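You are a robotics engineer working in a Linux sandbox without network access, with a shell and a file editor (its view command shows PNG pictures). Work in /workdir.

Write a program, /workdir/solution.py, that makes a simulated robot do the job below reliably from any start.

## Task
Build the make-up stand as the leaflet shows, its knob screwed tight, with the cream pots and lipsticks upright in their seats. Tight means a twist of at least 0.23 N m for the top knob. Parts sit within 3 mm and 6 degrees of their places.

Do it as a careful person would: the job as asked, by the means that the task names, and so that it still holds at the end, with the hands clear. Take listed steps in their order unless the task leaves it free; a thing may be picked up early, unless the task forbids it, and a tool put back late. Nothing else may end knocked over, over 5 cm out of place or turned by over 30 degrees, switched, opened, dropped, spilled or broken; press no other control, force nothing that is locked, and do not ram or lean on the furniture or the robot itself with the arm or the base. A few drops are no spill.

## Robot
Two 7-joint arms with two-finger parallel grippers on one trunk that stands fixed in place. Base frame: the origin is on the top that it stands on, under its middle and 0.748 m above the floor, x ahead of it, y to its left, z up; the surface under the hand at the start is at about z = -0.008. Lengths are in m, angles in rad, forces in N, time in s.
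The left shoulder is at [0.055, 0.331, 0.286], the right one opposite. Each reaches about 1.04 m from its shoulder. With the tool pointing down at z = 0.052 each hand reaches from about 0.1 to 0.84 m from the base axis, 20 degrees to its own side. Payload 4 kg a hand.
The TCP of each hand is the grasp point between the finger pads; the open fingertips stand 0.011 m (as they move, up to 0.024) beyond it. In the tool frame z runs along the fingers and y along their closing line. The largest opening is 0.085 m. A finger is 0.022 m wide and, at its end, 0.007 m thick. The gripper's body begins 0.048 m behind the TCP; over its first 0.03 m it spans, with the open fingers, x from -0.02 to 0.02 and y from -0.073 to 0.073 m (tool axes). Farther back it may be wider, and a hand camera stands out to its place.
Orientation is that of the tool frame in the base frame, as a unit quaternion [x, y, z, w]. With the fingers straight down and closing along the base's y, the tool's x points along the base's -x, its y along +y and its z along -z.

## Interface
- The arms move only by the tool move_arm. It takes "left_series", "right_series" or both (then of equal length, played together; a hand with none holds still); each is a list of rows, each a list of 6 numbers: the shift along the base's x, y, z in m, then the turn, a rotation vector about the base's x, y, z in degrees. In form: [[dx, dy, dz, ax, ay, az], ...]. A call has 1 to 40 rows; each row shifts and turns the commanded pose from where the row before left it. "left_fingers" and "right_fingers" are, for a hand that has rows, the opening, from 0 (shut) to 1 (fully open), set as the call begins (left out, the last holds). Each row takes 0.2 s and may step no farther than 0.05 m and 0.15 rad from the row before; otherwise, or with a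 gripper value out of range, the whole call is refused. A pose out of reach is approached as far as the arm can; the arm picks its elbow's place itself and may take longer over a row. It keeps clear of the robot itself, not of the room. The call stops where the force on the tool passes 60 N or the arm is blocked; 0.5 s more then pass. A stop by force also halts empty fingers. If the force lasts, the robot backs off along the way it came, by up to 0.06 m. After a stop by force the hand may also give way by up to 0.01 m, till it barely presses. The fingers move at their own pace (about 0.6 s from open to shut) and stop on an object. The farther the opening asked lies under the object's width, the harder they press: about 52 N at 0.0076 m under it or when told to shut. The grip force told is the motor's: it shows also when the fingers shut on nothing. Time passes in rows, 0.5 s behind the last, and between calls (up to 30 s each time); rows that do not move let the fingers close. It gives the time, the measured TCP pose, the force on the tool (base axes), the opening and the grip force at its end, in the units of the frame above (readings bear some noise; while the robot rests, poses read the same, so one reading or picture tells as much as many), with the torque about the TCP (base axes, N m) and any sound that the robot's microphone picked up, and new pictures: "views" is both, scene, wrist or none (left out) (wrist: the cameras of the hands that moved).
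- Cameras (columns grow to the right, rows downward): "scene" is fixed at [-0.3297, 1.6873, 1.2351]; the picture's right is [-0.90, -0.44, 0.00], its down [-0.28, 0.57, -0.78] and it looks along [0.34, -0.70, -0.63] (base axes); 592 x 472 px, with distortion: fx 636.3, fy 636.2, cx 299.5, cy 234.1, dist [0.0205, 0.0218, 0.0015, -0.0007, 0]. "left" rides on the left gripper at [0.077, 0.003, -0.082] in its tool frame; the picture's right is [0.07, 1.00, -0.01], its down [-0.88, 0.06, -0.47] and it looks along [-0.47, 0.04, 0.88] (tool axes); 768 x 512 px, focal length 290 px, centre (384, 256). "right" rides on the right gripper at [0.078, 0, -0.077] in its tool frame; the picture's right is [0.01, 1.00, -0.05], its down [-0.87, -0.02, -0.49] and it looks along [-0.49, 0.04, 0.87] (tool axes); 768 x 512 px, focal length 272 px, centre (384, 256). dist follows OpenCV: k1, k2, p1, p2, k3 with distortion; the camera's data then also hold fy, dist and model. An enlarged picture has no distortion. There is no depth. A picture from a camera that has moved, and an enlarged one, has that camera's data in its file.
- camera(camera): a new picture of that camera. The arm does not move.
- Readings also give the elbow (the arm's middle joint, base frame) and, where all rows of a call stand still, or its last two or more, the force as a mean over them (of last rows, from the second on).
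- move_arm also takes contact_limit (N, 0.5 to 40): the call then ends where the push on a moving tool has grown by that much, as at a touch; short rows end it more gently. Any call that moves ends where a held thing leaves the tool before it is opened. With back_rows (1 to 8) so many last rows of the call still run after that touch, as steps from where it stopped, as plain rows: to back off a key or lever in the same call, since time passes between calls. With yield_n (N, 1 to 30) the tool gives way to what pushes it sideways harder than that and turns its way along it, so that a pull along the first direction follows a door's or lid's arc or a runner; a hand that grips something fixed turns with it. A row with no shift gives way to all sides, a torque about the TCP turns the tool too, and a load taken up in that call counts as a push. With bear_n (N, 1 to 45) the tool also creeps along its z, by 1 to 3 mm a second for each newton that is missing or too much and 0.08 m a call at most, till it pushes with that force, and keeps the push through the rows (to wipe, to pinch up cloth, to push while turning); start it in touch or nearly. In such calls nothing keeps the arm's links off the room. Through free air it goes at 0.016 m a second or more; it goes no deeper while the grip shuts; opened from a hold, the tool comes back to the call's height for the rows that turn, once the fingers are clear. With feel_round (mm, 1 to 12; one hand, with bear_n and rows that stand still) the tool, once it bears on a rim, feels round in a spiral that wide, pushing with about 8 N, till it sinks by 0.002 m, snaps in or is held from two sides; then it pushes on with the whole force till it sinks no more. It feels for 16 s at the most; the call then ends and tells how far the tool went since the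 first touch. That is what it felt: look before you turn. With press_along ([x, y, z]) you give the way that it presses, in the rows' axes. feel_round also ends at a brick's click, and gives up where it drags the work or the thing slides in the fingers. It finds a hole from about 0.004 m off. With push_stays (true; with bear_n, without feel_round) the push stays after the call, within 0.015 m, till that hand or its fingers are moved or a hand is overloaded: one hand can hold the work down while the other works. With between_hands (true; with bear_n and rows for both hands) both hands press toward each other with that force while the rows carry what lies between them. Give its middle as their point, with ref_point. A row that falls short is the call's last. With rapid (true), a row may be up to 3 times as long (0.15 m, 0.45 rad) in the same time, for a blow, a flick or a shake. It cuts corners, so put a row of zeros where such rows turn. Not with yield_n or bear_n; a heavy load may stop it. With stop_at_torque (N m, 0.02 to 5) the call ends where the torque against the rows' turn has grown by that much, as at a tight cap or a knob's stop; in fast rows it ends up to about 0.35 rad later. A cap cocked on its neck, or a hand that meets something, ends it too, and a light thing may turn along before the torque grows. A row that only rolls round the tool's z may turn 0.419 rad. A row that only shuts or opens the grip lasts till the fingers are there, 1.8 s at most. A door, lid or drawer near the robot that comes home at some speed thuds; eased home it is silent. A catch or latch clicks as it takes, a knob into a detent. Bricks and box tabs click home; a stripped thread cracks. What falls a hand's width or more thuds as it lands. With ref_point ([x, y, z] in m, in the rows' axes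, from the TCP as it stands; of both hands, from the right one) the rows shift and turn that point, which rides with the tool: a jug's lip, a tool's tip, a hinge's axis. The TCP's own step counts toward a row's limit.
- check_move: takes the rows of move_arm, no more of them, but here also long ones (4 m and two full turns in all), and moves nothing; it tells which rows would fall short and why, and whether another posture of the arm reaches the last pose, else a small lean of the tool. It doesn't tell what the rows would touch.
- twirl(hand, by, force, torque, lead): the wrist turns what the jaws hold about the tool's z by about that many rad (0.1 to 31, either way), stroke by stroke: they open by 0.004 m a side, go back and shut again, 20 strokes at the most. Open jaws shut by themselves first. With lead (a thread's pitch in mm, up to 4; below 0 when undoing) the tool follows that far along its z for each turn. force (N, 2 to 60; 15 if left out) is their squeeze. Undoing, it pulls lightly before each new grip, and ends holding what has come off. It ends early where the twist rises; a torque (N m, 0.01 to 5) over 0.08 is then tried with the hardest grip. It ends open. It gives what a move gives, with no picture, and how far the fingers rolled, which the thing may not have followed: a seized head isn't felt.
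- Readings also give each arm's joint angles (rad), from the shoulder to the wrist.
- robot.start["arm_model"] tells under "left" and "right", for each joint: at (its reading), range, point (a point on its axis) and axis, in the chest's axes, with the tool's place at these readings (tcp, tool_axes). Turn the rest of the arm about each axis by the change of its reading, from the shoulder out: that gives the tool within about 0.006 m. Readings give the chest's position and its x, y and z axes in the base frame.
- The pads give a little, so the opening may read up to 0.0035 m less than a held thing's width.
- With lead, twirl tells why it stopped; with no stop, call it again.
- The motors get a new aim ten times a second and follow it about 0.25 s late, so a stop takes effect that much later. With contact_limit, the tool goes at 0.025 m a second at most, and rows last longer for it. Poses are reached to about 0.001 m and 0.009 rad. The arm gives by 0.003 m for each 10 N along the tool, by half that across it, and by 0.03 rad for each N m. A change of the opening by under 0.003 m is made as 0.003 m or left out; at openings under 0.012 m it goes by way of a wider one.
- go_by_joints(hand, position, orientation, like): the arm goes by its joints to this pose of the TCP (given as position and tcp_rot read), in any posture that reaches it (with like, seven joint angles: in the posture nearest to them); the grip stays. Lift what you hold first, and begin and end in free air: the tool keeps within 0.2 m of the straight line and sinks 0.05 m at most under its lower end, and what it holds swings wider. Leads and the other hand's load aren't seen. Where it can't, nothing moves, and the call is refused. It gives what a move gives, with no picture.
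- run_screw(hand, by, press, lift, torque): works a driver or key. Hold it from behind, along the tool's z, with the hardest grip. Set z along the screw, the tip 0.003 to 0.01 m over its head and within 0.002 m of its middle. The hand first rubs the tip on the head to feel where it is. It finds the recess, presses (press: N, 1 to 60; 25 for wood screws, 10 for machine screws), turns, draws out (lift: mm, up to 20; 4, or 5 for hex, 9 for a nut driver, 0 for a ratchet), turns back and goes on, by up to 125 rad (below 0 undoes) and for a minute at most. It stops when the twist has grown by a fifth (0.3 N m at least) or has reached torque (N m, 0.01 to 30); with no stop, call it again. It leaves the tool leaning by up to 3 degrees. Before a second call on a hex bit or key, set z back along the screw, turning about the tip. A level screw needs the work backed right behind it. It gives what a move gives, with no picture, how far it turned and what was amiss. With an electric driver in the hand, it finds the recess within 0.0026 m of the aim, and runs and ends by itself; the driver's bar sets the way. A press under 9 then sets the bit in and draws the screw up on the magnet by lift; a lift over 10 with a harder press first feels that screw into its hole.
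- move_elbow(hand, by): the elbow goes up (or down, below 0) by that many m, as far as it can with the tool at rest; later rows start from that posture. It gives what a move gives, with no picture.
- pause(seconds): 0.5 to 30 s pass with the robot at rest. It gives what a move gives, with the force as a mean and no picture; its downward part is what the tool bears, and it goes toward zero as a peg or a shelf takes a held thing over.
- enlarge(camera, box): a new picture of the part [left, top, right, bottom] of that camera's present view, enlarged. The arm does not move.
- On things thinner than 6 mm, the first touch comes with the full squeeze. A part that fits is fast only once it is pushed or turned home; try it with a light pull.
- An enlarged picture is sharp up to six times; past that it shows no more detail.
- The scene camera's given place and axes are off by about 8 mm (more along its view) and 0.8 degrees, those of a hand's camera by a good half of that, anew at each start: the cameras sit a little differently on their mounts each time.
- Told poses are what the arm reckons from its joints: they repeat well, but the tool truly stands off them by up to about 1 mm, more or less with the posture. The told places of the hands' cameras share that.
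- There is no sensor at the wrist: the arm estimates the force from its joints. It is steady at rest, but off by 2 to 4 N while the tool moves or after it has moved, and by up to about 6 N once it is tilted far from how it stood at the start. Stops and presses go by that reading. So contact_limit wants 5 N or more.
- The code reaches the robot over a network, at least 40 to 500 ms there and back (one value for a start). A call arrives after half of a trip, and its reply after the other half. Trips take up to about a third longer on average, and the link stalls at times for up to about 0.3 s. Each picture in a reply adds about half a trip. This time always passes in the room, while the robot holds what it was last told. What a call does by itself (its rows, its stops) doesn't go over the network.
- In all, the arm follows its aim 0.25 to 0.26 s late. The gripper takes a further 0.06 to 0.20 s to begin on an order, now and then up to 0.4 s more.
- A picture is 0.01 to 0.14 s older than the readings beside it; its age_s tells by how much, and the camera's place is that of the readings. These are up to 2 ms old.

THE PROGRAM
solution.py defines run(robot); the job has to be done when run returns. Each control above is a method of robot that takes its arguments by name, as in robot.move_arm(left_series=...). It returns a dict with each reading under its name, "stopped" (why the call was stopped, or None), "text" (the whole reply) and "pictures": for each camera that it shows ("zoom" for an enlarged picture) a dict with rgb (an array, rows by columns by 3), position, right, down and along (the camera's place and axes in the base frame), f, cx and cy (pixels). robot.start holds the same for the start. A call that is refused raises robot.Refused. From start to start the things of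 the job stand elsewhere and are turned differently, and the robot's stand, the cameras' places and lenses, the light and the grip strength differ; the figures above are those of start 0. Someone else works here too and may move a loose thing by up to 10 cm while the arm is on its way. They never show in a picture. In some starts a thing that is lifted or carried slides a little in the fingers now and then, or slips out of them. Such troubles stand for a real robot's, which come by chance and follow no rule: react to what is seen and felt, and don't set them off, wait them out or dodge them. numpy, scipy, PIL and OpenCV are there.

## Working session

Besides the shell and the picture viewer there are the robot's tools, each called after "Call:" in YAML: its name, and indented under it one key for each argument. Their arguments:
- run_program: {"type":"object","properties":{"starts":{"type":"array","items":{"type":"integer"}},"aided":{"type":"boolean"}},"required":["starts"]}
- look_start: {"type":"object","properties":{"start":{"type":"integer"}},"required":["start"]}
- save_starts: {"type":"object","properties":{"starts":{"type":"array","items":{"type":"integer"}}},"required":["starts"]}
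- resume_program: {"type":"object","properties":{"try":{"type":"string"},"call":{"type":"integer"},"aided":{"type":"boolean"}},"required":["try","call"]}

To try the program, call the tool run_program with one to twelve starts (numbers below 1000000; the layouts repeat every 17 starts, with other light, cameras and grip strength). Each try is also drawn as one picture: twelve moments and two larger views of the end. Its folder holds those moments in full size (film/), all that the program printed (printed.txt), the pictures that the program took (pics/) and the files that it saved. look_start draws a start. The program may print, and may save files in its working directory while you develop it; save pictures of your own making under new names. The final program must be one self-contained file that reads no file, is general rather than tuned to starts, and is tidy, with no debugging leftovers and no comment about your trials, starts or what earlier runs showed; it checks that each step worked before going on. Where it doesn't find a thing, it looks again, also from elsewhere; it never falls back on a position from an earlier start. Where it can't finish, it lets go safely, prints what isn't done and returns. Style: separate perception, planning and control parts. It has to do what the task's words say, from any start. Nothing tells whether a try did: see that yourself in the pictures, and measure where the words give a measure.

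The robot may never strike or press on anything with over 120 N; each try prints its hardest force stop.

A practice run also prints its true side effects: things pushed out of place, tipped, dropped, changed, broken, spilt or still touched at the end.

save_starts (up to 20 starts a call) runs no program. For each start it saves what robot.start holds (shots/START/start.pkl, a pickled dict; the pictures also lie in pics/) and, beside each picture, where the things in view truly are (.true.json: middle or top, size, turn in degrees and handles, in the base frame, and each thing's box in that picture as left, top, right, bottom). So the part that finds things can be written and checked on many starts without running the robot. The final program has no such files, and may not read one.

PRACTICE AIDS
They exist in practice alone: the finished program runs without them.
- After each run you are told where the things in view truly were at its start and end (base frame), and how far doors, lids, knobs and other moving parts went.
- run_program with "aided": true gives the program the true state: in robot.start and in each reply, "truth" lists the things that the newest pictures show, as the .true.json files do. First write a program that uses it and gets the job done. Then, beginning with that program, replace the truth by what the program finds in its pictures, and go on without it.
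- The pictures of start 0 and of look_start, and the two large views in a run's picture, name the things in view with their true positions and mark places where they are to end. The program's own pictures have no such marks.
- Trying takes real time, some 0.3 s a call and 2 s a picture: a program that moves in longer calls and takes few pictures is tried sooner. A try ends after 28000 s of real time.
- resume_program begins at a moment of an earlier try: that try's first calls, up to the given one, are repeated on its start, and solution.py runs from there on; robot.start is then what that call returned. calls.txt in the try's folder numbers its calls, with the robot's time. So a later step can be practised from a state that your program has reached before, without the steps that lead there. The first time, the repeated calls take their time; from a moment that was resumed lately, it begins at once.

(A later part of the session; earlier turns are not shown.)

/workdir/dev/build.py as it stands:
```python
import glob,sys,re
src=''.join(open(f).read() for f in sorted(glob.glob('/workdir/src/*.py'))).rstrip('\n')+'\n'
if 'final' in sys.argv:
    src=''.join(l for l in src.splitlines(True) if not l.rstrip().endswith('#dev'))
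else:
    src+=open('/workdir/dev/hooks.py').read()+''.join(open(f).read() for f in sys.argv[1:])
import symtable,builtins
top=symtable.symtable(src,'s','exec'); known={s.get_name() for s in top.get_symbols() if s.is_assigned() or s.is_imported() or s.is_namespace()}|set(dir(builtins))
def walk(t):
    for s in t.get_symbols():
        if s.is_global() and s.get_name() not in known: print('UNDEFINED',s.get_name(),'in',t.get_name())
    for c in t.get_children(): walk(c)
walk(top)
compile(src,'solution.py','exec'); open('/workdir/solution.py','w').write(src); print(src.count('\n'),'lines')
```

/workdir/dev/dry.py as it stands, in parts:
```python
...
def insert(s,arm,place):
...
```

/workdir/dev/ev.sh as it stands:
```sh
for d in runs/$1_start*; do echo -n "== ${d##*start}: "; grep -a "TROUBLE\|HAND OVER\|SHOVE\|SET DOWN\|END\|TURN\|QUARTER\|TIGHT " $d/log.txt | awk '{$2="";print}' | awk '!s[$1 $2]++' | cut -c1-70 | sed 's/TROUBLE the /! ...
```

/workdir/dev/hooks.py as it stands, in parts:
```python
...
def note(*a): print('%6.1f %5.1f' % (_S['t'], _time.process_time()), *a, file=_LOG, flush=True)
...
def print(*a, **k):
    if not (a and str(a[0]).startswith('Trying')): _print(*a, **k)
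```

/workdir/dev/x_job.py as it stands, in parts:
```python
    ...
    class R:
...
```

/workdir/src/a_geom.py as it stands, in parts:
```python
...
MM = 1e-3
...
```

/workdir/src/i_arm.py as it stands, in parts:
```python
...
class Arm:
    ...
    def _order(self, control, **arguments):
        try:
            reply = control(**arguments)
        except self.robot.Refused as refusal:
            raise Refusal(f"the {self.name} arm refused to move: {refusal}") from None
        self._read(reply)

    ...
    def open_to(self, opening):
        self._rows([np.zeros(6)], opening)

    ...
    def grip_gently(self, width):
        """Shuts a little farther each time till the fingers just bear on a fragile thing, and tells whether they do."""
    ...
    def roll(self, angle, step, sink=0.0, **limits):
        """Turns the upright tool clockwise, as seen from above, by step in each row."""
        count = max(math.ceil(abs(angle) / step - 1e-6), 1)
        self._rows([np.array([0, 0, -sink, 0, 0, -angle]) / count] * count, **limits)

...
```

Call:
run_program:
  starts: [236,92,70,90,93,68,77]
  aided: true

```text
start 236: the program ran to its end; ended at 576 s after 444 calls; force stops 0; side effects: mu jar0 broken; mu jar1 broken; mu jar2 broken; mu jar3 broken; picture: runs/055_start236/film.png
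truly, at the start (base frame, m): stand foot middle [0.306, -0.056, 0.071], turned -100.0 degrees; large tier middle [0.522, 0.184, 0.007], turned -106.0 degrees; small tier middle [0.389, -0.406, 0.007], turned -132.0 degrees; square sleeve middle [0.397, -0.278, 0.028], turned 171.0 degrees; long divider middle [0.207, -0.278, 0.017], turned -165.0 degrees; long divider middle [0.198, -0.245, 0.017], turned -165.0 degrees; long divider middle [0.368, 0.252, 0.017], turned -13.0 degrees; long divider middle [0.34, 0.154, 0.017], turned -12.0 degrees; short divider middle [0.189, -0.212, 0.013], turned 15.0 degrees; short divider middle [0.355, 0.221, 0.013], turned 168.0 degrees; short divider middle [0.216, -0.311, 0.013], turned -165.0 degrees; short divider middle [0.337, 0.19, 0.013], turned -12.0 degrees; cream pot middle [0.231, 0.159, 0.011], turned -24.0 degrees; lipstick middle [0.132, -0.182, 0.027], turned 107.0 degrees; cream pot middle [0.107, 0.123, 0.011], turned 172.0 degrees; lipstick middle [0.266, -0.387, 0.027], turned -8.0 degrees
truly, at the end (base frame, m): stand foot middle [0.306, -0.056, 0.071], turned -100.0 degrees; large tier middle [0.522, 0.184, 0.007], turned -106.0 degrees; small tier middle [0.389, -0.406, 0.007], turned -132.0 degrees; square sleeve middle [0.397, -0.278, 0.028], turned 171.0 degrees; long divider middle [0.207, -0.278, 0.017], turned -165.0 degrees; long divider middle [0.198, -0.245, 0.017], turned -165.0 degrees; long divider middle [0.368, 0.252, 0.017], turned -13.0 degrees; long divider middle [0.34, 0.154, 0.017], turned -12.0 degrees; short divider middle [0.189, -0.212, 0.013], turned 15.0 degrees; short divider middle [0.355, 0.221, 0.013], turned 168.0 degrees; short divider middle [0.216, -0.311, 0.013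], turned -165.0 degrees; short divider middle [0.337, 0.19, 0.013], turned -12.0 degrees; cream pot middle [0.23, 0.159, 0.011], turned -21.0 degrees; lipstick middle [0.132, -0.182, 0.027], turned 107.0 degrees; cream pot middle [0.107, 0.123, 0.011], turned 172.0 degrees; lipstick middle [0.266, -0.387, 0.027], turned -8.0 degrees
t 576 cpu 41 rss 341

start 92: the program ran to its end; ended at 596 s after 421 calls; force stops 0; side effects: mu jar0 broken; mu jar1 broken; mu jar2 broken; mu jar3 broken; picture: runs/055_start92/film.png
truly, at the start (base frame, m): stand foot middle [0.433, 0.1, 0.079], turned -73.0 degrees; large tier middle [0.52, 0.312, 0.01], turned -108.0 degrees; small tier middle [0.46, -0.275, 0.01], turned -100.0 degrees; square sleeve middle [0.527, 0.031, 0.033], turned -161.0 degrees; long divider middle [0.254, 0.254, 0.021], turned 9.0 degrees; long divider middle [0.269, 0.22, 0.021], turned 10.0 degrees; long divider middle [0.265, 0.182, 0.021], turned 9.0 degrees; long divider middle [0.27, 0.147, 0.021], turned 9.0 degrees; short divider middle [0.308, -0.179, 0.017], turned -16.0 degrees; short divider middle [0.298, -0.214, 0.017], turned -16.0 degrees; short divider middle [0.281, -0.247, 0.017], turned -14.0 degrees; short divider middle [0.278, -0.284, 0.017], turned -16.0 degrees; cream pot middle [0.444, -0.05, 0.014], turned 159.0 degrees; lipstick middle [0.26, -0.078, 0.031], turned 60.0 degrees; cream pot middle [0.49, -0.157, 0.014], turned -57.0 degrees; lipstick middle [0.209, -0.047, 0.031], turned -112.0 degrees
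truly, at the end (base frame, m): stand foot middle [0.433, 0.1, 0.079], turned -73.0 degrees; large tier middle [0.52, 0.312, 0.01], turned -108.0 degrees; small tier middle [0.46, -0.275, 0.01], turned -100.0 degrees; square sleeve middle [0.527, 0.031, 0.033], turned -161.0 degrees; long divider middle [0.254, 0.254, 0.021], turned 9.0 degrees; long divider middle [0.269, 0.22, 0.021], turned 10.0 degrees; long divider middle [0.265, 0.182, 0.021], turned 9.0 degrees; long divider middle [0.27, 0.147, 0.021], turned 9.0 degrees; cream pot middle [0.443, -0.051, 0.014], turned 158.0 degrees; lipstick middle [0.26, -0.078, 0.031], turned 60.0 degrees; cream pot middle [0.489, -0.158, 0.014], turned -57.0 degrees; lipstick middle [0.209, -0.047, 0.031], turned -112.0 degrees; cream pot middle [0.179, 0.399, 0.014], turned 8.0 degrees; lipstick middle [0.176, 0.014, 0.031], turned 160.0 degrees; cream pot middle [0.157, 0.252, 0.014], turned -52.0 degrees; lipstick middle [0.538, 0.091, 0.031], turned -108.0 degrees
t 596 cpu 39 rss 338

start 70: the program ran to its end; ended at 926 s after 531 calls; force stops 0; side effects: mu jar0 broken; mu jar1 broken; mu jar2 broken; mu jar3 broken; picture: runs/055_start70/film.png
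truly, at the start (base frame, m): stand foot middle [0.227, 0.114, 0.086], turned 70.0 degrees; large tier middle [0.445, 0.51, 0.015], turned -99.0 degrees; small tier middle [0.464, -0.076, 0.015], turned -77.0 degrees; square sleeve middle [0.314, 0.281, 0.039], turned -38.0 degrees; long divider middle [0.213, 0.577, 0.027], turned -3.0 degrees; long divider middle [0.211, 0.539, 0.027], turned -3.0 degrees; long divider middle [0.209, 0.502, 0.027], turned -3.0 degrees; long divider middle [0.207, 0.465, 0.027], turned -3.0 degrees; short divider middle [0.294, -0.039, 0.023], turned -29.0 degrees; short divider middle [0.276, -0.072, 0.023], turned -29.0 degrees; short divider middle [0.258, -0.105, 0.023], turned -29.0 degrees; short divider middle [0.24, -0.138, 0.023], turned -29.0 degrees; cream pot middle [0.303, 0.351, 0.019], turned -108.0 degrees; lipstick middle [0.502, 0.129, 0.037], turned -131.0 degrees; cream pot middle [0.16, 0.398, 0.019], turned 91.0 degrees; lipstick middle [0.398, 0.178, 0.037], turned 149.0 degrees
truly, at the end (base frame, m): stand foot middle [0.227, 0.114, 0.086], turned 70.0 degrees; large tier middle [0.445, 0.51, 0.015], turned -99.0 degrees; small tier middle [0.464, -0.076, 0.015], turned -77.0 degrees; square sleeve middle [0.314, 0.281, 0.039], turned -38.0 degrees; long divider middle [0.213, 0.577, 0.027], turned -3.0 degrees; long divider middle [0.211, 0.539, 0.027], turned -3.0 degrees; long divider middle [0.209, 0.502, 0.027], turned -3.0 degrees; long divider middle [0.207, 0.465, 0.027], turned -3.0 degrees; short divider middle [0.294, -0.039, 0.023], turned -29.0 degrees; cream pot middle [0.302, 0.352, 0.019], turned -110.0 degrees; lipstick middle [0.502, 0.129, 0.037], turned -131.0 degrees; cream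 pot middle [0.158, 0.399, 0.019], turned 91.0 degrees; lipstick middle [0.398, 0.178, 0.037], turned 149.0 degrees; cream pot middle [0.44, 0.23, 0.019], turned 157.0 degrees; lipstick middle [0.443, 0.081, 0.037], turned 17.0 degrees; cream pot middle [0.468, 0.297, 0.019], turned -116.0 degrees
t 926 cpu 43 rss 357

start 90: the program ran to its end; ended at 785 s after 575 calls; force stops 0; side effects: none; picture: runs/055_start90/film.png
truly, at the start (base frame, m): stand foot middle [0.373, 0.157, 0.076], turned -152.0 degrees; large tier middle [0.477, 0.443, 0.007], turned -76.0 degrees; small tier middle [0.456, -0.109, 0.007], turned 178.0 degrees; square sleeve middle [0.162, -0.147, 0.03], turned 87.0 degrees; long divider middle [0.289, 0.497, 0.018], turned -12.0 degrees; long divider middle [0.313, -0.121, 0.018], turned 1.0 degrees; long divider middle [0.273, 0.426, 0.018], turned -15.0 degrees; long divider middle [0.312, -0.193, 0.018], turned 1.0 degrees; short divider middle [0.313, -0.085, 0.014], turned -1.0 degrees; short divider middle [0.312, -0.157, 0.014], turned 179.0 degrees; short divider middle [0.276, 0.462, 0.014], turned 165.0 degrees; short divider middle [0.259, 0.392, 0.014], turned -15.0 degrees; cream pot middle [0.225, -0.004, 0.011], turned -87.0 degrees; lipstick middle [0.21, -0.05, 0.028], turned 83.0 degrees; cream pot middle [0.194, 0.199, 0.011], turned -106.0 degrees; lipstick middle [0.115, -0.104, 0.028], turned 99.0 degrees
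truly, at the end (base frame, m): stand foot middle [0.373, 0.157, 0.076], turned -152.0 degrees; large tier middle [0.477, 0.443, 0.007], turned -76.0 degrees; small tier middle [0.456, -0.109, 0.007], turned 178.0 degrees; square sleeve middle [0.162, -0.147, 0.03], turned 87.0 degrees; long divider middle [0.289, 0.497, 0.018], turned -12.0 degrees; long divider middle [0.313, -0.121, 0.018], turned 1.0 degrees; long divider middle [0.273, 0.426, 0.018], turned -15.0 degrees; long divider middle [0.312, -0.193, 0.018], turned 1.0 degrees; short divider middle [0.313, -0.085, 0.014], turned -1.0 degrees; short divider middle [0.312, -0.157, 0.014], turned 179.0 degrees; short divider middle [0.276, 0.462, 0.014], turned 165.0 degrees; short divider middle [0.259, 0.392, 0.014], turned -15.0 degrees; cream pot middle [0.225, -0.004, 0.011], turned -88.0 degrees; lipstick middle [0.21, -0.05, 0.028], turned 83.0 degrees; cream pot middle [0.195, 0.201, 0.011], turned -108.0 degrees; lipstick middle [0.115, -0.104, 0.028], turned 99.0 degrees
t 785 cpu 39 rss 348

start 93: the program ran to its end; ended at 764 s after 610 calls; force stops 0; side effects: none; picture: runs/055_start93/film.png
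truly, at the start (base frame, m): stand foot middle [0.412, 0.388, 0.073], turned 119.0 degrees; large tier middle [0.527, 0.75, 0.008], turned -86.0 degrees; small tier middle [0.454, 0.146, 0.008], turned -120.0 degrees; square sleeve middle [0.358, 0.521, 0.029], turned 101.0 degrees; long divider middle [0.279, 0.837, 0.018], turned 33.0 degrees; long divider middle [0.297, 0.808, 0.018], turned 33.0 degrees; long divider middle [0.316, 0.78, 0.018], turned 33.0 degrees; long divider middle [0.334, 0.751, 0.018], turned 33.0 degrees; short divider middle [0.175, 0.226, 0.014], turned 27.0 degrees; short divider middle [0.19, 0.196, 0.014], turned 27.0 degrees; short divider middle [0.206, 0.165, 0.014], turned 27.0 degrees; short divider middle [0.221, 0.135, 0.014], turned 27.0 degrees; cream pot middle [0.183, 0.527, 0.012], turned -38.0 degrees; lipstick middle [0.154, 0.409, 0.028], turned 19.0 degrees; cream pot middle [0.261, 0.322, 0.012], turned -106.0 degrees; lipstick middle [0.21, 0.477, 0.028], turned -4.0 degrees
truly, at the end (base frame, m): stand foot middle [0.412, 0.388, 0.073], turned 119.0 degrees; large tier middle [0.527, 0.75, 0.008], turned -86.0 degrees; small tier middle [0.454, 0.146, 0.008], turned -120.0 degrees; square sleeve middle [0.358, 0.521, 0.029], turned 101.0 degrees; long divider middle [0.297, 0.808, 0.018], turned 33.0 degrees; long divider middle [0.316, 0.78, 0.018], turned 33.0 degrees; long divider middle [0.334, 0.751, 0.018], turned 33.0 degrees; short divider middle [0.175, 0.226, 0.014], turned 27.0 degrees; short divider middle [0.19, 0.196, 0.014], turned 27.0 degrees; short divider middle [0.206, 0.165, 0.014], turned 27.0 degrees; short divider middle [0.221, 0.135, 0.014], turned 27.0 degrees; cream pot middle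 [0.183, 0.526, 0.012], turned -37.0 degrees; lipstick middle [0.154, 0.409, 0.028], turned 19.0 degrees; cream pot middle [0.26, 0.322, 0.012], turned -107.0 degrees; lipstick middle [0.21, 0.477, 0.028], turned -4.0 degrees; cream pot middle [0.144, 0.689, 0.012], turned -130.0 degrees
t 764 cpu 60 rss 387

start 68: the program ran to its end; ended at 907 s after 601 calls; force stops 0; side effects: none; picture: runs/055_start68/film.png
truly, at the start (base frame, m): stand foot middle [0.258, 0.445, 0.075], turned 0.0 degrees; large tier middle [0.442, 0.755, 0.007], turned -90.0 degrees; small tier middle [0.427, 0.135, 0.007], turned -77.0 degrees; square sleeve middle [0.501, 0.382, 0.029], turned -155.0 degrees; long divider middle [0.217, 0.785, 0.018], turned 39.0 degrees; long divider middle [0.24, 0.757, 0.018], turned 39.0 degrees; long divider middle [0.262, 0.729, 0.018], turned 39.0 degrees; long divider middle [0.285, 0.701, 0.018], turned 39.0 degrees; short divider middle [0.214, 0.273, 0.014], turned 28.0 degrees; short divider middle [0.231, 0.241, 0.014], turned 28.0 degrees; short divider middle [0.247, 0.209, 0.014], turned 28.0 degrees; short divider middle [0.264, 0.177, 0.014], turned 28.0 degrees; cream pot middle [0.193, 0.078, 0.011], turned -130.0 degrees; lipstick middle [0.129, 0.453, 0.028], turned 154.0 degrees; cream pot middle [0.101, 0.532, 0.011], turned 108.0 degrees; lipstick middle [0.129, 0.273, 0.028], turned -145.0 degrees
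truly, at the end (base frame, m): stand foot middle [0.258, 0.445, 0.075], turned 0.0 degrees; large tier middle [0.442, 0.755, 0.007], turned -90.0 degrees; small tier middle [0.427, 0.135, 0.007], turned -77.0 degrees; square sleeve middle [0.501, 0.382, 0.029], turned -155.0 degrees; long divider middle [0.217, 0.785, 0.018], turned 39.0 degrees; long divider middle [0.24, 0.757, 0.018], turned 39.0 degrees; long divider middle [0.262, 0.729, 0.018], turned 39.0 degrees; long divider middle [0.285, 0.701, 0.018], turned 39.0 degrees; short divider middle [0.214, 0.273, 0.014], turned 28.0 degrees; short divider middle [0.231, 0.241, 0.014], turned 28.0 degrees; cream pot middle [0.193, 0.079, 0.011], turned -133.0 degrees; lipstick middle [0.129, 0.453, 0.028], turned 154.0 degrees; cream pot middle [0.102, 0.532, 0.011], turned 108.0 degrees; lipstick middle [0.129, 0.273, 0.028], turned -145.0 degrees; cream pot middle [0.39, 0.455, 0.011], turned -26.0 degrees; lipstick middle [0.31, 0.256, 0.028], turned -110.0 degrees
t 907 cpu 88 rss 398

start 77: the program ran to its end; ended at 796 s after 569 calls; force stops 0; side effects: mu jar0 broken; mu jar2 broken; mu jar3 broken; picture: runs/055_start77/film.png
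truly, at the start (base frame, m): stand foot middle [0.33, 0.121, 0.068], turned -58.0 degrees; large tier middle [0.477, 0.322, 0.004], turned -96.0 degrees; small tier middle [0.369, -0.307, 0.004], turned -66.0 degrees; square sleeve middle [0.136, -0.216, 0.025], turned 114.0 degrees; long divider middle [0.219, -0.236, 0.015], turned -7.0 degrees; long divider middle [0.315, 0.349, 0.015], turned 2.0 degrees; long divider middle [0.3, 0.314, 0.014], turned 2.0 degrees; long divider middle [0.199, -0.335, 0.015], turned -7.0 degrees; short divider middle [0.311, 0.382, 0.011], turned 1.0 degrees; short divider middle [0.214, -0.269, 0.011], turned -8.0 degrees; short divider middle [0.209, -0.303, 0.011], turned -8.0 degrees; short divider middle [0.324, 0.281, 0.011], turned 1.0 degrees; cream pot middle [0.135, -0.124, 0.008], turned -33.0 degrees; lipstick middle [0.267, -0.079, 0.024], turned 69.0 degrees; cream pot middle [0.415, -0.082, 0.008], turned -11.0 degrees; lipstick middle [0.191, 0.176, 0.024], turned -2.0 degrees
truly, at the end (base frame, m): stand foot middle [0.33, 0.121, 0.068], turned -58.0 degrees; large tier middle [0.477, 0.322, 0.004], turned -96.0 degrees; small tier middle [0.369, -0.307, 0.004], turned -66.0 degrees; square sleeve middle [0.136, -0.216, 0.025], turned 114.0 degrees; long divider middle [0.219, -0.236, 0.015], turned -7.0 degrees; long divider middle [0.315, 0.349, 0.015], turned 2.0 degrees; long divider middle [0.3, 0.314, 0.014], turned 2.0 degrees; long divider middle [0.199, -0.335, 0.015], turned -7.0 degrees; short divider middle [0.311, 0.382, 0.011], turned 1.0 degrees; short divider middle [0.214, -0.269, 0.011], turned -8.0 degrees; short divider middle [0.209, -0.303, 0.011], turned -8.0 degrees; short divider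 middle [0.324, 0.281, 0.011], turned 1.0 degrees; cream pot middle [0.134, -0.124, 0.008], turned -33.0 degrees; lipstick middle [0.267, -0.079, 0.024], turned 69.0 degrees; cream pot middle [0.414, -0.083, 0.008], turned -12.0 degrees; lipstick middle [0.191, 0.176, 0.024], turned -2.0 degrees
t 796 cpu 45 rss 359
```

```bash
cd /workdir; for d in runs/055_*; do echo == ${d##*start}; grep POTS $d/log.txt | sed 's/.*POTS //' | python -c "
import sys,re,collections,numpy as np
for l in sys.stdin:
    T=l.split(); R=[re.match(r'(\S+)/(\S+?):([\d.]+)(.*)',t) for t in T[1:]]; R=[(float(m[1]),float(m[2]),float(m[3]),m[4]) for m in R if m]
    b=T[-1]=='BROKE'; D=collections.defaultdict(list)
    for r in R[:len(R)-b]: D[r[1]].append(r[2])
    print(T[0][0],' '.join('%.1f:%.1f'%(c,np.mean(D[c])) for c in sorted(D) if c>-.1),'| BROKE ask %.1f at %.1f'%R[-1][:2] if b else '|','|',' '.join('%.1f:%.1f%s'%r[1:] for r in R if r[3]))
"; done
```

```text
== 236
r 0.7:0.2 1.0:1.0 1.3:1.2 | BROKE ask 2.0 at 2.4 | 
r 0.7:0.1 1.0:0.8 1.3:1.0 1.7:1.8 | BROKE ask 2.2 at 2.0 | 
r -0.0:0.1 0.7:0.2 1.0:0.6 1.3:1.3 | BROKE ask 2.0 at 2.0 | 1.0:0.3(L5,4) 0.7:0.5(L0,0)
r -0.0:0.1 0.7:0.3 1.0:1.1 1.3:1.3 2.4:0.7 | BROKE ask 2.1 at 2.4 | 1.0:1.1(L7,7) 0.7:0.5(L7,7)
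== 68
l 0.2:0.4 0.5:4.2 | | 0.5:1.2(L7,7) 0.2:0.8(L7,1)
l 0.2:0.0 0.5:3.5 | | 
l 0.2:0.1 0.5:0.4 0.8:3.8 | | 
r 0.5:1.8 0.8:6.0 | | 0.5:0.6(L0,0)
== 70
r 0.5:0.6 0.9:1.9 1.3:2.9 1.7:5.0 2.1:8.7 2.5:8.3 | BROKE ask 2.8 at 2.5 | 0.5:0.9(L8,8) 0.5:0.4(L9,9)
r 0.5:0.2 0.9:1.1 1.3:2.7 2.5:8.7 | BROKE ask 2.5 at 2.5 | 
r 0.5:0.3 0.9:2.0 1.3:3.6 2.1:8.9 2.5:11.6 | BROKE ask 2.4 at 2.5 | 
r 0.5:0.1 0.9:1.2 1.3:2.8 1.7:3.4 2.1:4.3 2.5:8.2 2.9:8.2 3.3:11.8 | BROKE ask 3.1 at 3.3 | 0.9:1.0(L8,8) 0.9:0.8(L8,8)
== 77
r 0.2:0.1 0.5:1.3 0.8:2.5 1.3:3.6 1.6:4.8 2.2:8.7 2.5:9.2 | BROKE ask 2.7 at 2.2 | 0.5:1.3(L8,8) 0.5:1.0(L8,8)
r 0.2:0.1 0.5:0.7 0.8:1.2 1.3:2.8 1.6:4.8 2.2:10.3 2.5:5.8 | BROKE ask 2.7 at 2.5 | 0.8:1.1(L8,8) 0.8:0.6(L7,8)
r 0.5:0.2 0.8:2.1 1.3:3.7 1.6:3.5 2.2:8.9 2.5:9.5 3.0:6.8 | BROKE ask 2.8 at 3.0 | 
r 0.2:0.2 0.5:1.6 0.8:3.4 1.3:2.2 1.6:6.0 2.2:5.7 2.5:7.6 3.0:9.2 3.3:9.8 | | 0.5:1.2(L8,8) 0.5:1.1(L8,8)
== 90
l 0.3:0.6 0.6:4.3 0.9:9.2 | | 
l 0.6:0.7 0.9:7.0 | | 
l 0.3:0.6 0.6:2.3 0.9:8.7 1.4:13.9 | | 0.6:0.8(L8,8) 0.6:0.9(L7,7)
l 0.6:0.9 0.9:5.7 1.4:9.3 | | 0.6:0.3(L0,0) 0.6:1.0(L8,8)
== 92
l 0.3:0.3 0.7:1.2 1.1:2.1 1.9:4.4 | BROKE ask 1.8 at 1.9 | 0.3:0.5(L8,8) 0.3:0.5(L9,8)
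r 0.7:0.3 1.1:1.0 1.5:1.9 | BROKE ask 2.2 at 2.7 | 
r 0.3:0.3 0.7:0.9 1.1:1.1 | BROKE ask 1.8 at 2.3 | 0.3:0.7(L9,8) 0.3:0.6(L9,9)
r 0.3:0.2 0.7:0.8 1.1:1.5 | BROKE ask 1.9 at 1.5 | 
== 93
l 0.2:0.6 0.5:0.7 1.1:1.1 1.5:1.9 1.8:1.3 2.1:1.9 2.7:2.5 3.0:2.2 3.3:5.1 | | 0.5:0.5(L7,7) 0.5:0.9(L7,7)
l 0.5:0.1 1.1:0.6 1.5:1.7 1.8:1.9 2.1:1.9 2.7:2.9 3.0:6.0 3.3:5.9 3.9:6.2 | | 0.5:0.4(L3,2) 1.1:0.4(L8,7)
l 0.2:0.0 0.5:0.8 1.1:1.2 1.5:1.8 1.8:1.5 2.1:2.1 2.7:3.6 3.0:5.4 | | 
l 0.2:0.3 0.5:0.7 1.1:1.3 1.5:2.0 1.8:1.4 2.1:3.1 2.7:3.1 3.0:5.1 3.3:5.4 3.9:5.5 | | 
```

```bash
cd /workdir; for d in runs/055_*; do grep POTS $d/log.txt | sed 's/.*POTS //' | python -c "
import sys,re
for l in sys.stdin:
    T=l.split(); R=[re.match(r'(\S+)/(\S+?):([\d.]+)(.*)',t) for t in T[1:]]; R=[(float(m[1]),float(m[2]),float(m[3])) for m in R if m]
    print('${d##*start}'.rjust(3),' '.join('%2.0f'%(10*r[2]) for r in R[3:16]))
"; done; python -c "
import numpy as np; print('ask',' '.join('%2.0f'%(10*x) for x in np.arange(.2,3.3,.12)[3:16]))"
```

```text
236  1  0  1  9  7  4 11 11 18 10 19  0  1
236  1  0  0  8  7  6  9 10  5 11  6 17 13
236  2  3  5  1  1  1  8  9  5 14 10 16  0
236  0 11  5  2  0  0 10  9  6 12 12 16  7
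 68  0 12  8  4 19 27 31 28 30 30 27 33 33
 68  0 14  4  2 23  5 24 27 29 27 31 28 30
 68  0 11  3  1  1  0 19  7 22 30 28 28 33
 68  1  0  1  1 21  6 24 29 29 30 31 31 28
 70  4  4  6  3 18 14 10 27 15 35 23 36 87
 70  1  0  0  0 12 12  7 10 20 13 31 20 36
 70  1  1  1  1 18 15 10 25 18 35 24 37 86
 70  0  1  1  0 17 10  8  7 25 13 34 23 36
 77  1 17 13 10 10 25 17 13 34 23 42 26 42
 77  0  1  1 11  6  9  7 23 19 13 28 21 38
 77  1  1  0  1 20 17 11 35 20 14 33 19 41
 77  1 17 12 11  4 29 17 15 32 22 42 83 85
 90  8  1  2 42 23 12 45 24 51 25 58 74 81
 90  4  0  0  0  1 37 19  7 47 26 51 63 40
 90  8  9  7  4 38 22 12 49 27 56 77 79 84
 90  1  1  1  1 32 15 10 44 27 56 28 59 75
 92  3  1  1 11 12  5 14 10 21 44  0
 92  3  2  1  0  1  1 11  6 10 16 10 18 12
 92  1  1  0  9  7  7 15 11 18  0  1
 92  0  1 10  3  7 10  7  5 12 13 22  1
 93  5  9  4  8  6 13 10 10 21 11 26 44 13
 93  3  1  1  0  1  0 15  4  6 22 15  8 21
 93  1 11  8  8  5 18  6  7 18 13 11 23 51
 93  1  9  4 10  5 13  9  6 18 16 14 22 50
ask  6  7  8  9 10 12 13 14 15 16 18 19 20
```

```bash
cd /workdir && cat > /tmp/e.py <<'E'
import sys; sys.path.insert(0,'/workdir/dev'); from ed import sub
sub('i_arm',
(('    def grip_gently(self','    def roll('),'''    def grip_gently(self, width):
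        """Shuts a little farther each time till the fingers just bear on a fragile thing, and tells whether they do.

        The more the thing gives, the frailer and lighter it is, and the less of a squeeze has to do.
        """
        for under in np.arange(0.68, 2.3, 0.12) * MM:
            if self.width < width + 2 * MM:
                self.open_to(width + 4 * MM)
            self.open_to(width - under)
            squeezes = [self.squeeze]
            while squeezes[0] > 0.3 and len(squeezes) < 4:
                self._order(self.robot.pause, seconds=0.5)
                squeezes.append(self.squeeze)
            if np.mean(squeezes) > np.interp(under / MM, (0.8, 1.6), (1.3, 0.5)):
                note("GENTLE", self.name, under / MM, squeezes)  #dev
                return True
        return False

'''),
('return self.squeeze < 0.5 and presence','return self.squeeze < 0.25 and presence'))
E
python /tmp/e.py; echo "MOST=40" > /tmp/cfg.py; python dev/build.py /tmp/cfg.py dev/x_job.py
```

```text
3034 lines
```

Call:
run_program:
  starts: [236,92,93,68,52,241,65]
  aided: true

```text
start 236: the program ran to its end; ended at 1274 s after 978 calls; force stops 0; side effects: none; picture: runs/056_start236/film.png
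truly, at the start (base frame, m): stand foot middle [0.306, -0.056, 0.071], turned -100.0 degrees; large tier middle [0.522, 0.184, 0.007], turned -106.0 degrees; small tier middle [0.389, -0.406, 0.007], turned -132.0 degrees; square sleeve middle [0.397, -0.278, 0.028], turned 171.0 degrees; long divider middle [0.207, -0.278, 0.017], turned -165.0 degrees; long divider middle [0.198, -0.245, 0.017], turned -165.0 degrees; long divider middle [0.368, 0.252, 0.017], turned -13.0 degrees; long divider middle [0.34, 0.154, 0.017], turned -12.0 degrees; short divider middle [0.189, -0.212, 0.013], turned 15.0 degrees; short divider middle [0.355, 0.221, 0.013], turned 168.0 degrees; short divider middle [0.216, -0.311, 0.013], turned -165.0 degrees; short divider middle [0.337, 0.19, 0.013], turned -12.0 degrees; cream pot middle [0.231, 0.159, 0.011], turned -24.0 degrees; lipstick middle [0.132, -0.182, 0.027], turned 107.0 degrees; cream pot middle [0.107, 0.123, 0.011], turned 172.0 degrees; lipstick middle [0.266, -0.387, 0.027], turned -8.0 degrees
truly, at the end (base frame, m): stand foot middle [0.307, -0.056, 0.071], turned -100.0 degrees; large tier middle [0.307, -0.056, 0.024], turned -104.0 degrees; small tier middle [0.307, -0.056, 0.123], turned -100.0 degrees; square sleeve middle [0.307, -0.056, 0.073], turned 170.0 degrees; long divider middle [0.319, -0.006, 0.033], turned -104.0 degrees; long divider middle [0.357, -0.068, 0.033], turned 167.0 degrees; long divider middle [0.257, -0.044, 0.033], turned 167.0 degrees; long divider middle [0.295, -0.107, 0.033], turned -103.0 degrees; short divider middle [0.315, -0.017, 0.129], turned 80.0 degrees; short divider middle [0.3, -0.095, 0.129], turned 80.0 degrees; short divider middle [0.268, -0.049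, 0.129], turned 170.0 degrees; short divider middle [0.347, -0.063, 0.129], turned -10.0 degrees; cream pot middle [0.278, -0.008, 0.031], turned -118.0 degrees; lipstick middle [0.344, -0.031, 0.146], turned 34.0 degrees; cream pot middle [0.354, -0.027, 0.031], turned -118.0 degrees; lipstick middle [0.332, -0.092, 0.146], turned 123.0 degrees
t 1260 cpu 124 rss 372

start 92: the program ran to its end; ended at 1391 s after 934 calls; force stops 0; side effects: none; picture: runs/056_start92/film.png
truly, at the start (base frame, m): stand foot middle [0.433, 0.1, 0.079], turned -73.0 degrees; large tier middle [0.52, 0.312, 0.01], turned -108.0 degrees; small tier middle [0.46, -0.275, 0.01], turned -100.0 degrees; square sleeve middle [0.527, 0.031, 0.033], turned -161.0 degrees; long divider middle [0.254, 0.254, 0.021], turned 9.0 degrees; long divider middle [0.269, 0.22, 0.021], turned 10.0 degrees; long divider middle [0.265, 0.182, 0.021], turned 9.0 degrees; long divider middle [0.27, 0.147, 0.021], turned 9.0 degrees; short divider middle [0.308, -0.179, 0.017], turned -16.0 degrees; short divider middle [0.298, -0.214, 0.017], turned -16.0 degrees; short divider middle [0.281, -0.247, 0.017], turned -14.0 degrees; short divider middle [0.278, -0.284, 0.017], turned -16.0 degrees; cream pot middle [0.444, -0.05, 0.014], turned 159.0 degrees; lipstick middle [0.26, -0.078, 0.031], turned 60.0 degrees; cream pot middle [0.49, -0.157, 0.014], turned -57.0 degrees; lipstick middle [0.209, -0.047, 0.031], turned -112.0 degrees
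truly, at the end (base frame, m): large tier middle [0.431, 0.101, 0.028], turned 20.0 degrees; small tier middle [0.432, 0.102, 0.134], turned -66.0 degrees; square sleeve middle [0.432, 0.101, 0.081], turned -157.0 degrees; long divider middle [0.378, 0.082, 0.038], turned -160.0 degrees; long divider middle [0.485, 0.12, 0.038], turned 20.0 degrees; long divider middle [0.412, 0.154, 0.038], turned 110.0 degrees; long divider middle [0.451, 0.048, 0.038], turned -70.0 degrees; short divider middle [0.472, 0.12, 0.14], turned 24.0 degrees; short divider middle [0.393, 0.084, 0.14], turned 24.0 degrees; short divider middle [0.414, 0.14, 0.14], turned 114.0 degrees; short divider middle [0.449, 0.063, 0.14], turned 114.0 degrees; cream pot middle [0.457, 0.154, 0.036], turned 153.0 degrees; lipstick middle [0.476, 0.085, 0.159], turned 107.0 degrees; cream pot middle [0.378, 0.127, 0.036], turned -172.0 degrees; lipstick middle [0.414, 0.057, 0.159], turned -66.0 degrees; cream pot middle [0.407, 0.048, 0.036], turned -73.0 degrees
t 1375 cpu 115 rss 357

start 93: the program ran to its end; ended at 1385 s after 948 calls; force stops 0; side effects: none; picture: runs/056_start93/film.png
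truly, at the start (base frame, m): stand foot middle [0.412, 0.388, 0.073], turned 119.0 degrees; large tier middle [0.527, 0.75, 0.008], turned -86.0 degrees; small tier middle [0.454, 0.146, 0.008], turned -120.0 degrees; square sleeve middle [0.358, 0.521, 0.029], turned 101.0 degrees; long divider middle [0.279, 0.837, 0.018], turned 33.0 degrees; long divider middle [0.297, 0.808, 0.018], turned 33.0 degrees; long divider middle [0.316, 0.78, 0.018], turned 33.0 degrees; long divider middle [0.334, 0.751, 0.018], turned 33.0 degrees; short divider middle [0.175, 0.226, 0.014], turned 27.0 degrees; short divider middle [0.19, 0.196, 0.014], turned 27.0 degrees; short divider middle [0.206, 0.165, 0.014], turned 27.0 degrees; short divider middle [0.221, 0.135, 0.014], turned 27.0 degrees; cream pot middle [0.183, 0.527, 0.012], turned -38.0 degrees; lipstick middle [0.154, 0.409, 0.028], turned 19.0 degrees; cream pot middle [0.261, 0.322, 0.012], turned -106.0 degrees; lipstick middle [0.21, 0.477, 0.028], turned -4.0 degrees
truly, at the end (base frame, m): large tier middle [0.416, 0.389, 0.025], turned -158.0 degrees; small tier middle [0.416, 0.39, 0.124], turned -68.0 degrees; square sleeve middle [0.416, 0.389, 0.075], turned 113.0 degrees; long divider middle [0.465, 0.409, 0.034], turned -158.0 degrees; long divider middle [0.367, 0.369, 0.034], turned -158.0 degrees; long divider middle [0.436, 0.34, 0.034], turned -68.0 degrees; long divider middle [0.396, 0.438, 0.034], turned 112.0 degrees; short divider middle [0.4, 0.428, 0.13], turned 112.0 degrees; short divider middle [0.431, 0.353, 0.13], turned 112.0 degrees; short divider middle [0.379, 0.375, 0.13], turned 22.0 degrees; short divider middle [0.453, 0.405, 0.13], turned 22.0 degrees; cream pot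 middle [0.466, 0.367, 0.032], turned -148.0 degrees; lipstick middle [0.433, 0.431, 0.148], turned 60.0 degrees; cream pot middle [0.365, 0.411, 0.032], turned 56.0 degrees; lipstick middle [0.375, 0.407, 0.148], turned -33.0 degrees; cream pot middle [0.438, 0.44, 0.032], turned -171.0 degrees
t 1365 cpu 145 rss 421

start 68: the program ran to its end; ended at 1532 s after 895 calls; force stops 0; side effects: none; picture: runs/056_start68/film.png
truly, at the start (base frame, m): stand foot middle [0.258, 0.445, 0.075], turned 0.0 degrees; large tier middle [0.442, 0.755, 0.007], turned -90.0 degrees; small tier middle [0.427, 0.135, 0.007], turned -77.0 degrees; square sleeve middle [0.501, 0.382, 0.029], turned -155.0 degrees; long divider middle [0.217, 0.785, 0.018], turned 39.0 degrees; long divider middle [0.24, 0.757, 0.018], turned 39.0 degrees; long divider middle [0.262, 0.729, 0.018], turned 39.0 degrees; long divider middle [0.285, 0.701, 0.018], turned 39.0 degrees; short divider middle [0.214, 0.273, 0.014], turned 28.0 degrees; short divider middle [0.231, 0.241, 0.014], turned 28.0 degrees; short divider middle [0.247, 0.209, 0.014], turned 28.0 degrees; short divider middle [0.264, 0.177, 0.014], turned 28.0 degrees; cream pot middle [0.193, 0.078, 0.011], turned -130.0 degrees; lipstick middle [0.129, 0.453, 0.028], turned 154.0 degrees; cream pot middle [0.101, 0.532, 0.011], turned 108.0 degrees; lipstick middle [0.129, 0.273, 0.028], turned -145.0 degrees
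truly, at the end (base frame, m): large tier middle [0.254, 0.445, 0.025], turned -92.0 degrees; small tier middle [0.255, 0.446, 0.13], turned -90.0 degrees; square sleeve middle [0.255, 0.445, 0.078], turned 0.0 degrees; long divider middle [0.256, 0.501, 0.035], turned -92.0 degrees; long divider middle [0.253, 0.39, 0.035], turned -92.0 degrees; long divider middle [0.198, 0.447, 0.035], turned 178.0 degrees; long divider middle [0.31, 0.443, 0.035], turned -2.0 degrees; short divider middle [0.213, 0.445, 0.136], turned 0.0 degrees; short divider middle [0.255, 0.489, 0.136], turned 90.0 degrees; short divider middle [0.255, 0.403, 0.136], turned 90.0 degrees; short divider middle [0.298, 0.446, 0.136], turned 0.0 degrees; cream pot middle [0.212, 0.405, 0.033], turned 67.0 degrees; lipstick middle [0.222, 0.479, 0.155], turned 165.0 degrees; cream pot middle [0.214, 0.488, 0.033], turned -172.0 degrees; lipstick middle [0.288, 0.412, 0.155], turned -162.0 degrees; cream pot middle [0.298, 0.485, 0.033], turned -5.0 degrees
t 1517 cpu 158 rss 408

start 52: the program ran to its end; ended at 1436 s after 878 calls; force stops 0; side effects: none; picture: runs/056_start52/film.png
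truly, at the start (base frame, m): stand foot middle [0.324, -0.04, 0.089], turned 172.0 degrees; large tier middle [0.457, 0.283, 0.015], turned -98.0 degrees; small tier middle [0.384, -0.31, 0.015], turned -88.0 degrees; square sleeve middle [0.214, 0.009, 0.039], turned 72.0 degrees; long divider middle [0.28, 0.222, 0.027], turned -4.0 degrees; long divider middle [0.286, 0.299, 0.027], turned -4.0 degrees; long divider middle [0.244, -0.286, 0.027], turned -178.0 degrees; long divider middle [0.241, -0.324, 0.027], turned 1.0 degrees; short divider middle [0.243, -0.248, 0.023], turned 1.0 degrees; short divider middle [0.283, 0.26, 0.023], turned 175.0 degrees; short divider middle [0.288, 0.337, 0.023], turned -5.0 degrees; short divider middle [0.245, -0.363, 0.023], turned 1.0 degrees; cream pot middle [0.329, 0.139, 0.02], turned -175.0 degrees; lipstick middle [0.455, -0.141, 0.038], turned 8.0 degrees; lipstick middle [0.163, -0.12, 0.038], turned 126.0 degrees; cream pot middle [0.334, -0.173, 0.02], turned 46.0 degrees
truly, at the end (base frame, m): large tier middle [0.323, -0.04, 0.035], turned -98.0 degrees; small tier middle [0.323, -0.04, 0.147], turned -11.0 degrees; square sleeve middle [0.323, -0.04, 0.091], turned 79.0 degrees; long divider middle [0.315, -0.099, 0.045], turned 83.0 degrees; long divider middle [0.382, -0.048, 0.045], turned -8.0 degrees; long divider middle [0.331, 0.018, 0.045], turned -98.0 degrees; long divider middle [0.263, -0.032, 0.045], turned 172.0 degrees; short divider middle [0.332, 0.005, 0.153], turned 79.0 degrees; short divider middle [0.367, -0.049, 0.153], turned 169.0 degrees; short divider middle [0.277, -0.031, 0.153], turned -12.0 degrees; short divider middle [0.313, -0.084, 0.153], turned 79.0 degrees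; cream pot middle [0.373, -0.002, 0.043], turned 167.0 degrees; lipstick middle [0.281, -0.068, 0.174], turned 24.0 degrees; cream pot middle [0.273, -0.078, 0.043], turned 125.0 degrees; lipstick middle [0.295, 0.002, 0.174], turned 173.0 degrees; cream pot middle [0.284, 0.009, 0.043], turned 164.0 degrees
t 1420 cpu 97 rss 385

start 241: the program ran to its end; ended at 1446 s after 904 calls; force stops 0; side effects: none; picture: runs/056_start241/film.png
truly, at the start (base frame, m): stand foot middle [0.264, 0.111, 0.081], turned -16.0 degrees; large tier middle [0.489, 0.365, 0.008], turned -94.0 degrees; small tier middle [0.453, -0.255, 0.008], turned 160.0 degrees; square sleeve middle [0.25, -0.072, 0.032], turned -90.0 degrees; long divider middle [0.264, 0.36, 0.019], turned 15.0 degrees; long divider middle [0.274, 0.322, 0.019], turned 15.0 degrees; long divider middle [0.284, 0.285, 0.019], turned 15.0 degrees; long divider middle [0.293, 0.247, 0.019], turned 15.0 degrees; short divider middle [0.25, -0.156, 0.015], turned 18.0 degrees; short divider middle [0.253, -0.196, 0.015], turned 18.0 degrees; short divider middle [0.274, -0.23, 0.015], turned 18.0 degrees; short divider middle [0.286, -0.267, 0.015], turned 18.0 degrees; cream pot middle [0.468, 0.176, 0.012], turned -96.0 degrees; lipstick middle [0.35, -0.036, 0.03], turned -159.0 degrees; cream pot middle [0.154, 0.305, 0.012], turned -91.0 degrees; lipstick middle [0.409, 0.011, 0.03], turned -59.0 degrees
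truly, at the end (base frame, m): large tier middle [0.279, 0.08, 0.027], turned -93.0 degrees; small tier middle [0.279, 0.079, 0.14], turned 177.0 degrees; square sleeve middle [0.279, 0.08, 0.083], turned -93.0 degrees; long divider middle [0.276, 0.021, 0.038], turned -93.0 degrees; long divider middle [0.339, 0.077, 0.038], turned -3.0 degrees; long divider middle [0.282, 0.138, 0.038], turned 87.0 degrees; long divider middle [0.22, 0.083, 0.038], turned 177.0 degrees; short divider middle [0.233, 0.082, 0.146], turned -3.0 degrees; short divider middle [0.281, 0.125, 0.146], turned 87.0 degrees; short divider middle [0.277, 0.034, 0.146], turned 87.0 degrees; short divider middle [0.324, 0.077, 0.146], turned -3.0 degrees; cream pot middle [0.238, 0.127, 0.036], turned -90.0 degrees; lipstick middle [0.242, 0.045, 0.167], turned -127.0 degrees; cream pot middle [0.326, 0.123, 0.036], turned -21.0 degrees; lipstick middle [0.312, 0.042, 0.167], turned -49.0 degrees; cream pot middle [0.321, 0.033, 0.036], turned -128.0 degrees
t 1432 cpu 137 rss 352

start 65: the program ran to its end; ended at 1189 s after 815 calls; force stops 0; side effects: none; picture: runs/056_start65/film.png
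truly, at the start (base frame, m): stand foot middle [0.256, -0.138, 0.075], turned 168.0 degrees; large tier middle [0.497, -0.494, 0.012], turned -97.0 degrees; small tier middle [0.481, 0.148, 0.012], turned -175.0 degrees; square sleeve middle [0.223, -0.256, 0.033], turned -137.0 degrees; long divider middle [0.213, 0.204, 0.022], turned 33.0 degrees; long divider middle [0.224, 0.172, 0.022], turned 32.0 degrees; long divider middle [0.249, 0.148, 0.022], turned 33.0 degrees; long divider middle [0.268, 0.121, 0.022], turned 33.0 degrees; short divider middle [0.303, -0.357, 0.019], turned 12.0 degrees; short divider middle [0.31, -0.389, 0.019], turned 12.0 degrees; short divider middle [0.316, -0.422, 0.019], turned 12.0 degrees; short divider middle [0.323, -0.454, 0.019], turned 12.0 degrees; cream pot middle [0.386, -0.181, 0.016], turned 66.0 degrees; lipstick middle [0.458, -0.274, 0.032], turned 11.0 degrees; cream pot middle [0.172, -0.402, 0.016], turned -89.0 degrees; lipstick middle [0.091, -0.186, 0.032], turned -150.0 degrees
truly, at the end (base frame, m): large tier middle [0.253, -0.136, 0.029], turned -108.0 degrees; small tier middle [0.253, -0.135, 0.126], turned 161.0 degrees; square sleeve middle [0.253, -0.135, 0.077], turned -108.0 degrees; long divider middle [0.269, -0.086, 0.038], turned -108.0 degrees; long divider middle [0.303, -0.151, 0.038], turned -18.0 degrees; long divider middle [0.205, -0.12, 0.038], turned 162.0 degrees; long divider middle [0.238, -0.184, 0.038], turned -108.0 degrees; short divider middle [0.216, -0.123, 0.131], turned -19.0 degrees; short divider middle [0.291, -0.148, 0.131], turned -19.0 degrees; short divider middle [0.241, -0.172, 0.131], turned 71.0 degrees; short divider middle [0.265, -0.098, 0.131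], turned 71.0 degrees; cream pot middle [0.278, -0.184, 0.036], turned 42.0 degrees; lipstick middle [0.233, -0.096, 0.149], turned 17.0 degrees; cream pot middle [0.229, -0.088, 0.036], turned 75.0 degrees; lipstick middle [0.215, -0.154, 0.149], turned 153.0 degrees; cream pot middle [0.301, -0.111, 0.036], turned -30.0 degrees
t 1164 cpu 90 rss 360
```

```bash
cd /workdir; bash dev/ev.sh 056 | cut -c1-500; for d in runs/056_*; do echo ${d##*start} $(grep GENTLE $d/log.txt | sed 's/.*GENTLE //' | python -c "
import sys,numpy as np
for l in sys.stdin: a,u,r=l.split(' ',2); print('%.2f:%.1f'%(float(u),np.mean(eval(r))))") $(grep "LEFT pot" $d/log.txt | sed 's/.*off //' | cut -d' ' -f1-3); done
```

```text
== 236: 210 SET DOWN left pot;285 !long divider slip;293 QUARTER [0 0 0 0];670 !a pot is no longer where it was;1142 TIGHT [0.05 0.08 0.22 0.12 0.04 0.35 0.46 0.4 ];1259 END True;
== 241: 212 SET DOWN left foot;255 SET DOWN left long divider;268 !something is in the way where the long divider was to s;268 SET DOWN left long divider;280 !something is in the way where the long divider was to s;280 SET DOWN left long divider;290 !something is in the way where the long divider was to s;290 SET DOWN left long divider;296 !long divider slip;348 SET DOWN left foot;578 HAND OVER left;1292 TIGHT [0.09 0.22 0.29 0.52 0.15 0.67];1432 END True;
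== 52: 205 SET DOWN right sleeve;257 SET DOWN right pot;462 TURN left 90;495 QUARTER [3. 2. 2. 2.];1261 TIGHT [0.66 0.62 0.51];1419 END True;
== 65: 378 !a pot is no longer where it was;1022 TIGHT [-0.07 -0.02 0.02 0.09 0.05 0.2 0.63 0.66];1164 END True;
== 68: 298 SET DOWN left pot;350 !a lipstick is no longer where it was;383 SET DOWN left large tier;565 TURN left -90;598 QUARTER [3. 2. 2. 2.];1334 TIGHT [0.32 0.49 0.35];1517 END True;
== 92: 213 !a foot is no longer where it was;231 SET DOWN left sleeve;256 SET DOWN left lipstick;282 SET DOWN left foot;464 TURN left -90;494 QUARTER [3. 2. 2. 2.];709 TURN right -90;735 QUARTER [7. 6. 6. 6.];1247 TIGHT [0.1 0.03 0.06 0.14 0.2 0.17 0.42 0.57];1374 END True;
== 93: 111 !views of the left camera do not agree;386 SET DOWN left lipstick;553 TURN left 90;583 QUARTER [3. 2. 2. 2.];734 TURN left -90;764 QUARTER [7. 6. 6. 6.];1241 TIGHT [0.13 0.58 0.5 ];1364 END True;
236 1.04:1.1 1.16:1.3 1.28:0.9 1.40:1.3 1.28:1.0 [0.3 0. [ 1. [-0.1 -0.7 [-0.2 1.2
241 1.40:3.2 1.52:3.6 1.16:2.9 1.40:3.4 [ 0.7 -0.6 [ 0.2 [ 0.2 [-0.8 -1.6
52 1.04:1.4 1.40:1.5 1.40:1.5 1.28:1.5 0.92:1.2 [ 1.1 [-1.6 1.4 [-0. -0.2 [-1.1 -0.8
65 0.92:2.1 1.04:2.6 1.04:2.4 0.92:2.0 [0.1 0.6 0.9 [-0. -0.8 [-1.1 -0.7 [-0.4 0.6
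68 1.28:2.5 1.04:2.1 1.04:2.2 1.04:2.3 1.04:2.1 [ 0.5 -0.8 [0.8 0.5 1.2 [-1.4 0.6 [ 0.3
92 1.04:1.2 1.52:1.5 1.28:1.3 1.04:1.2 [-0.4 -0.2 [ 0.2 [-0.1 0.8 [-0.5 -1.5
93 0.92:1.2 1.16:1.2 0.92:1.3 1.28:0.8 [ 1.3 [-0.7 -0.9 [-0.7 0.8 [-0.7 -0.7
```

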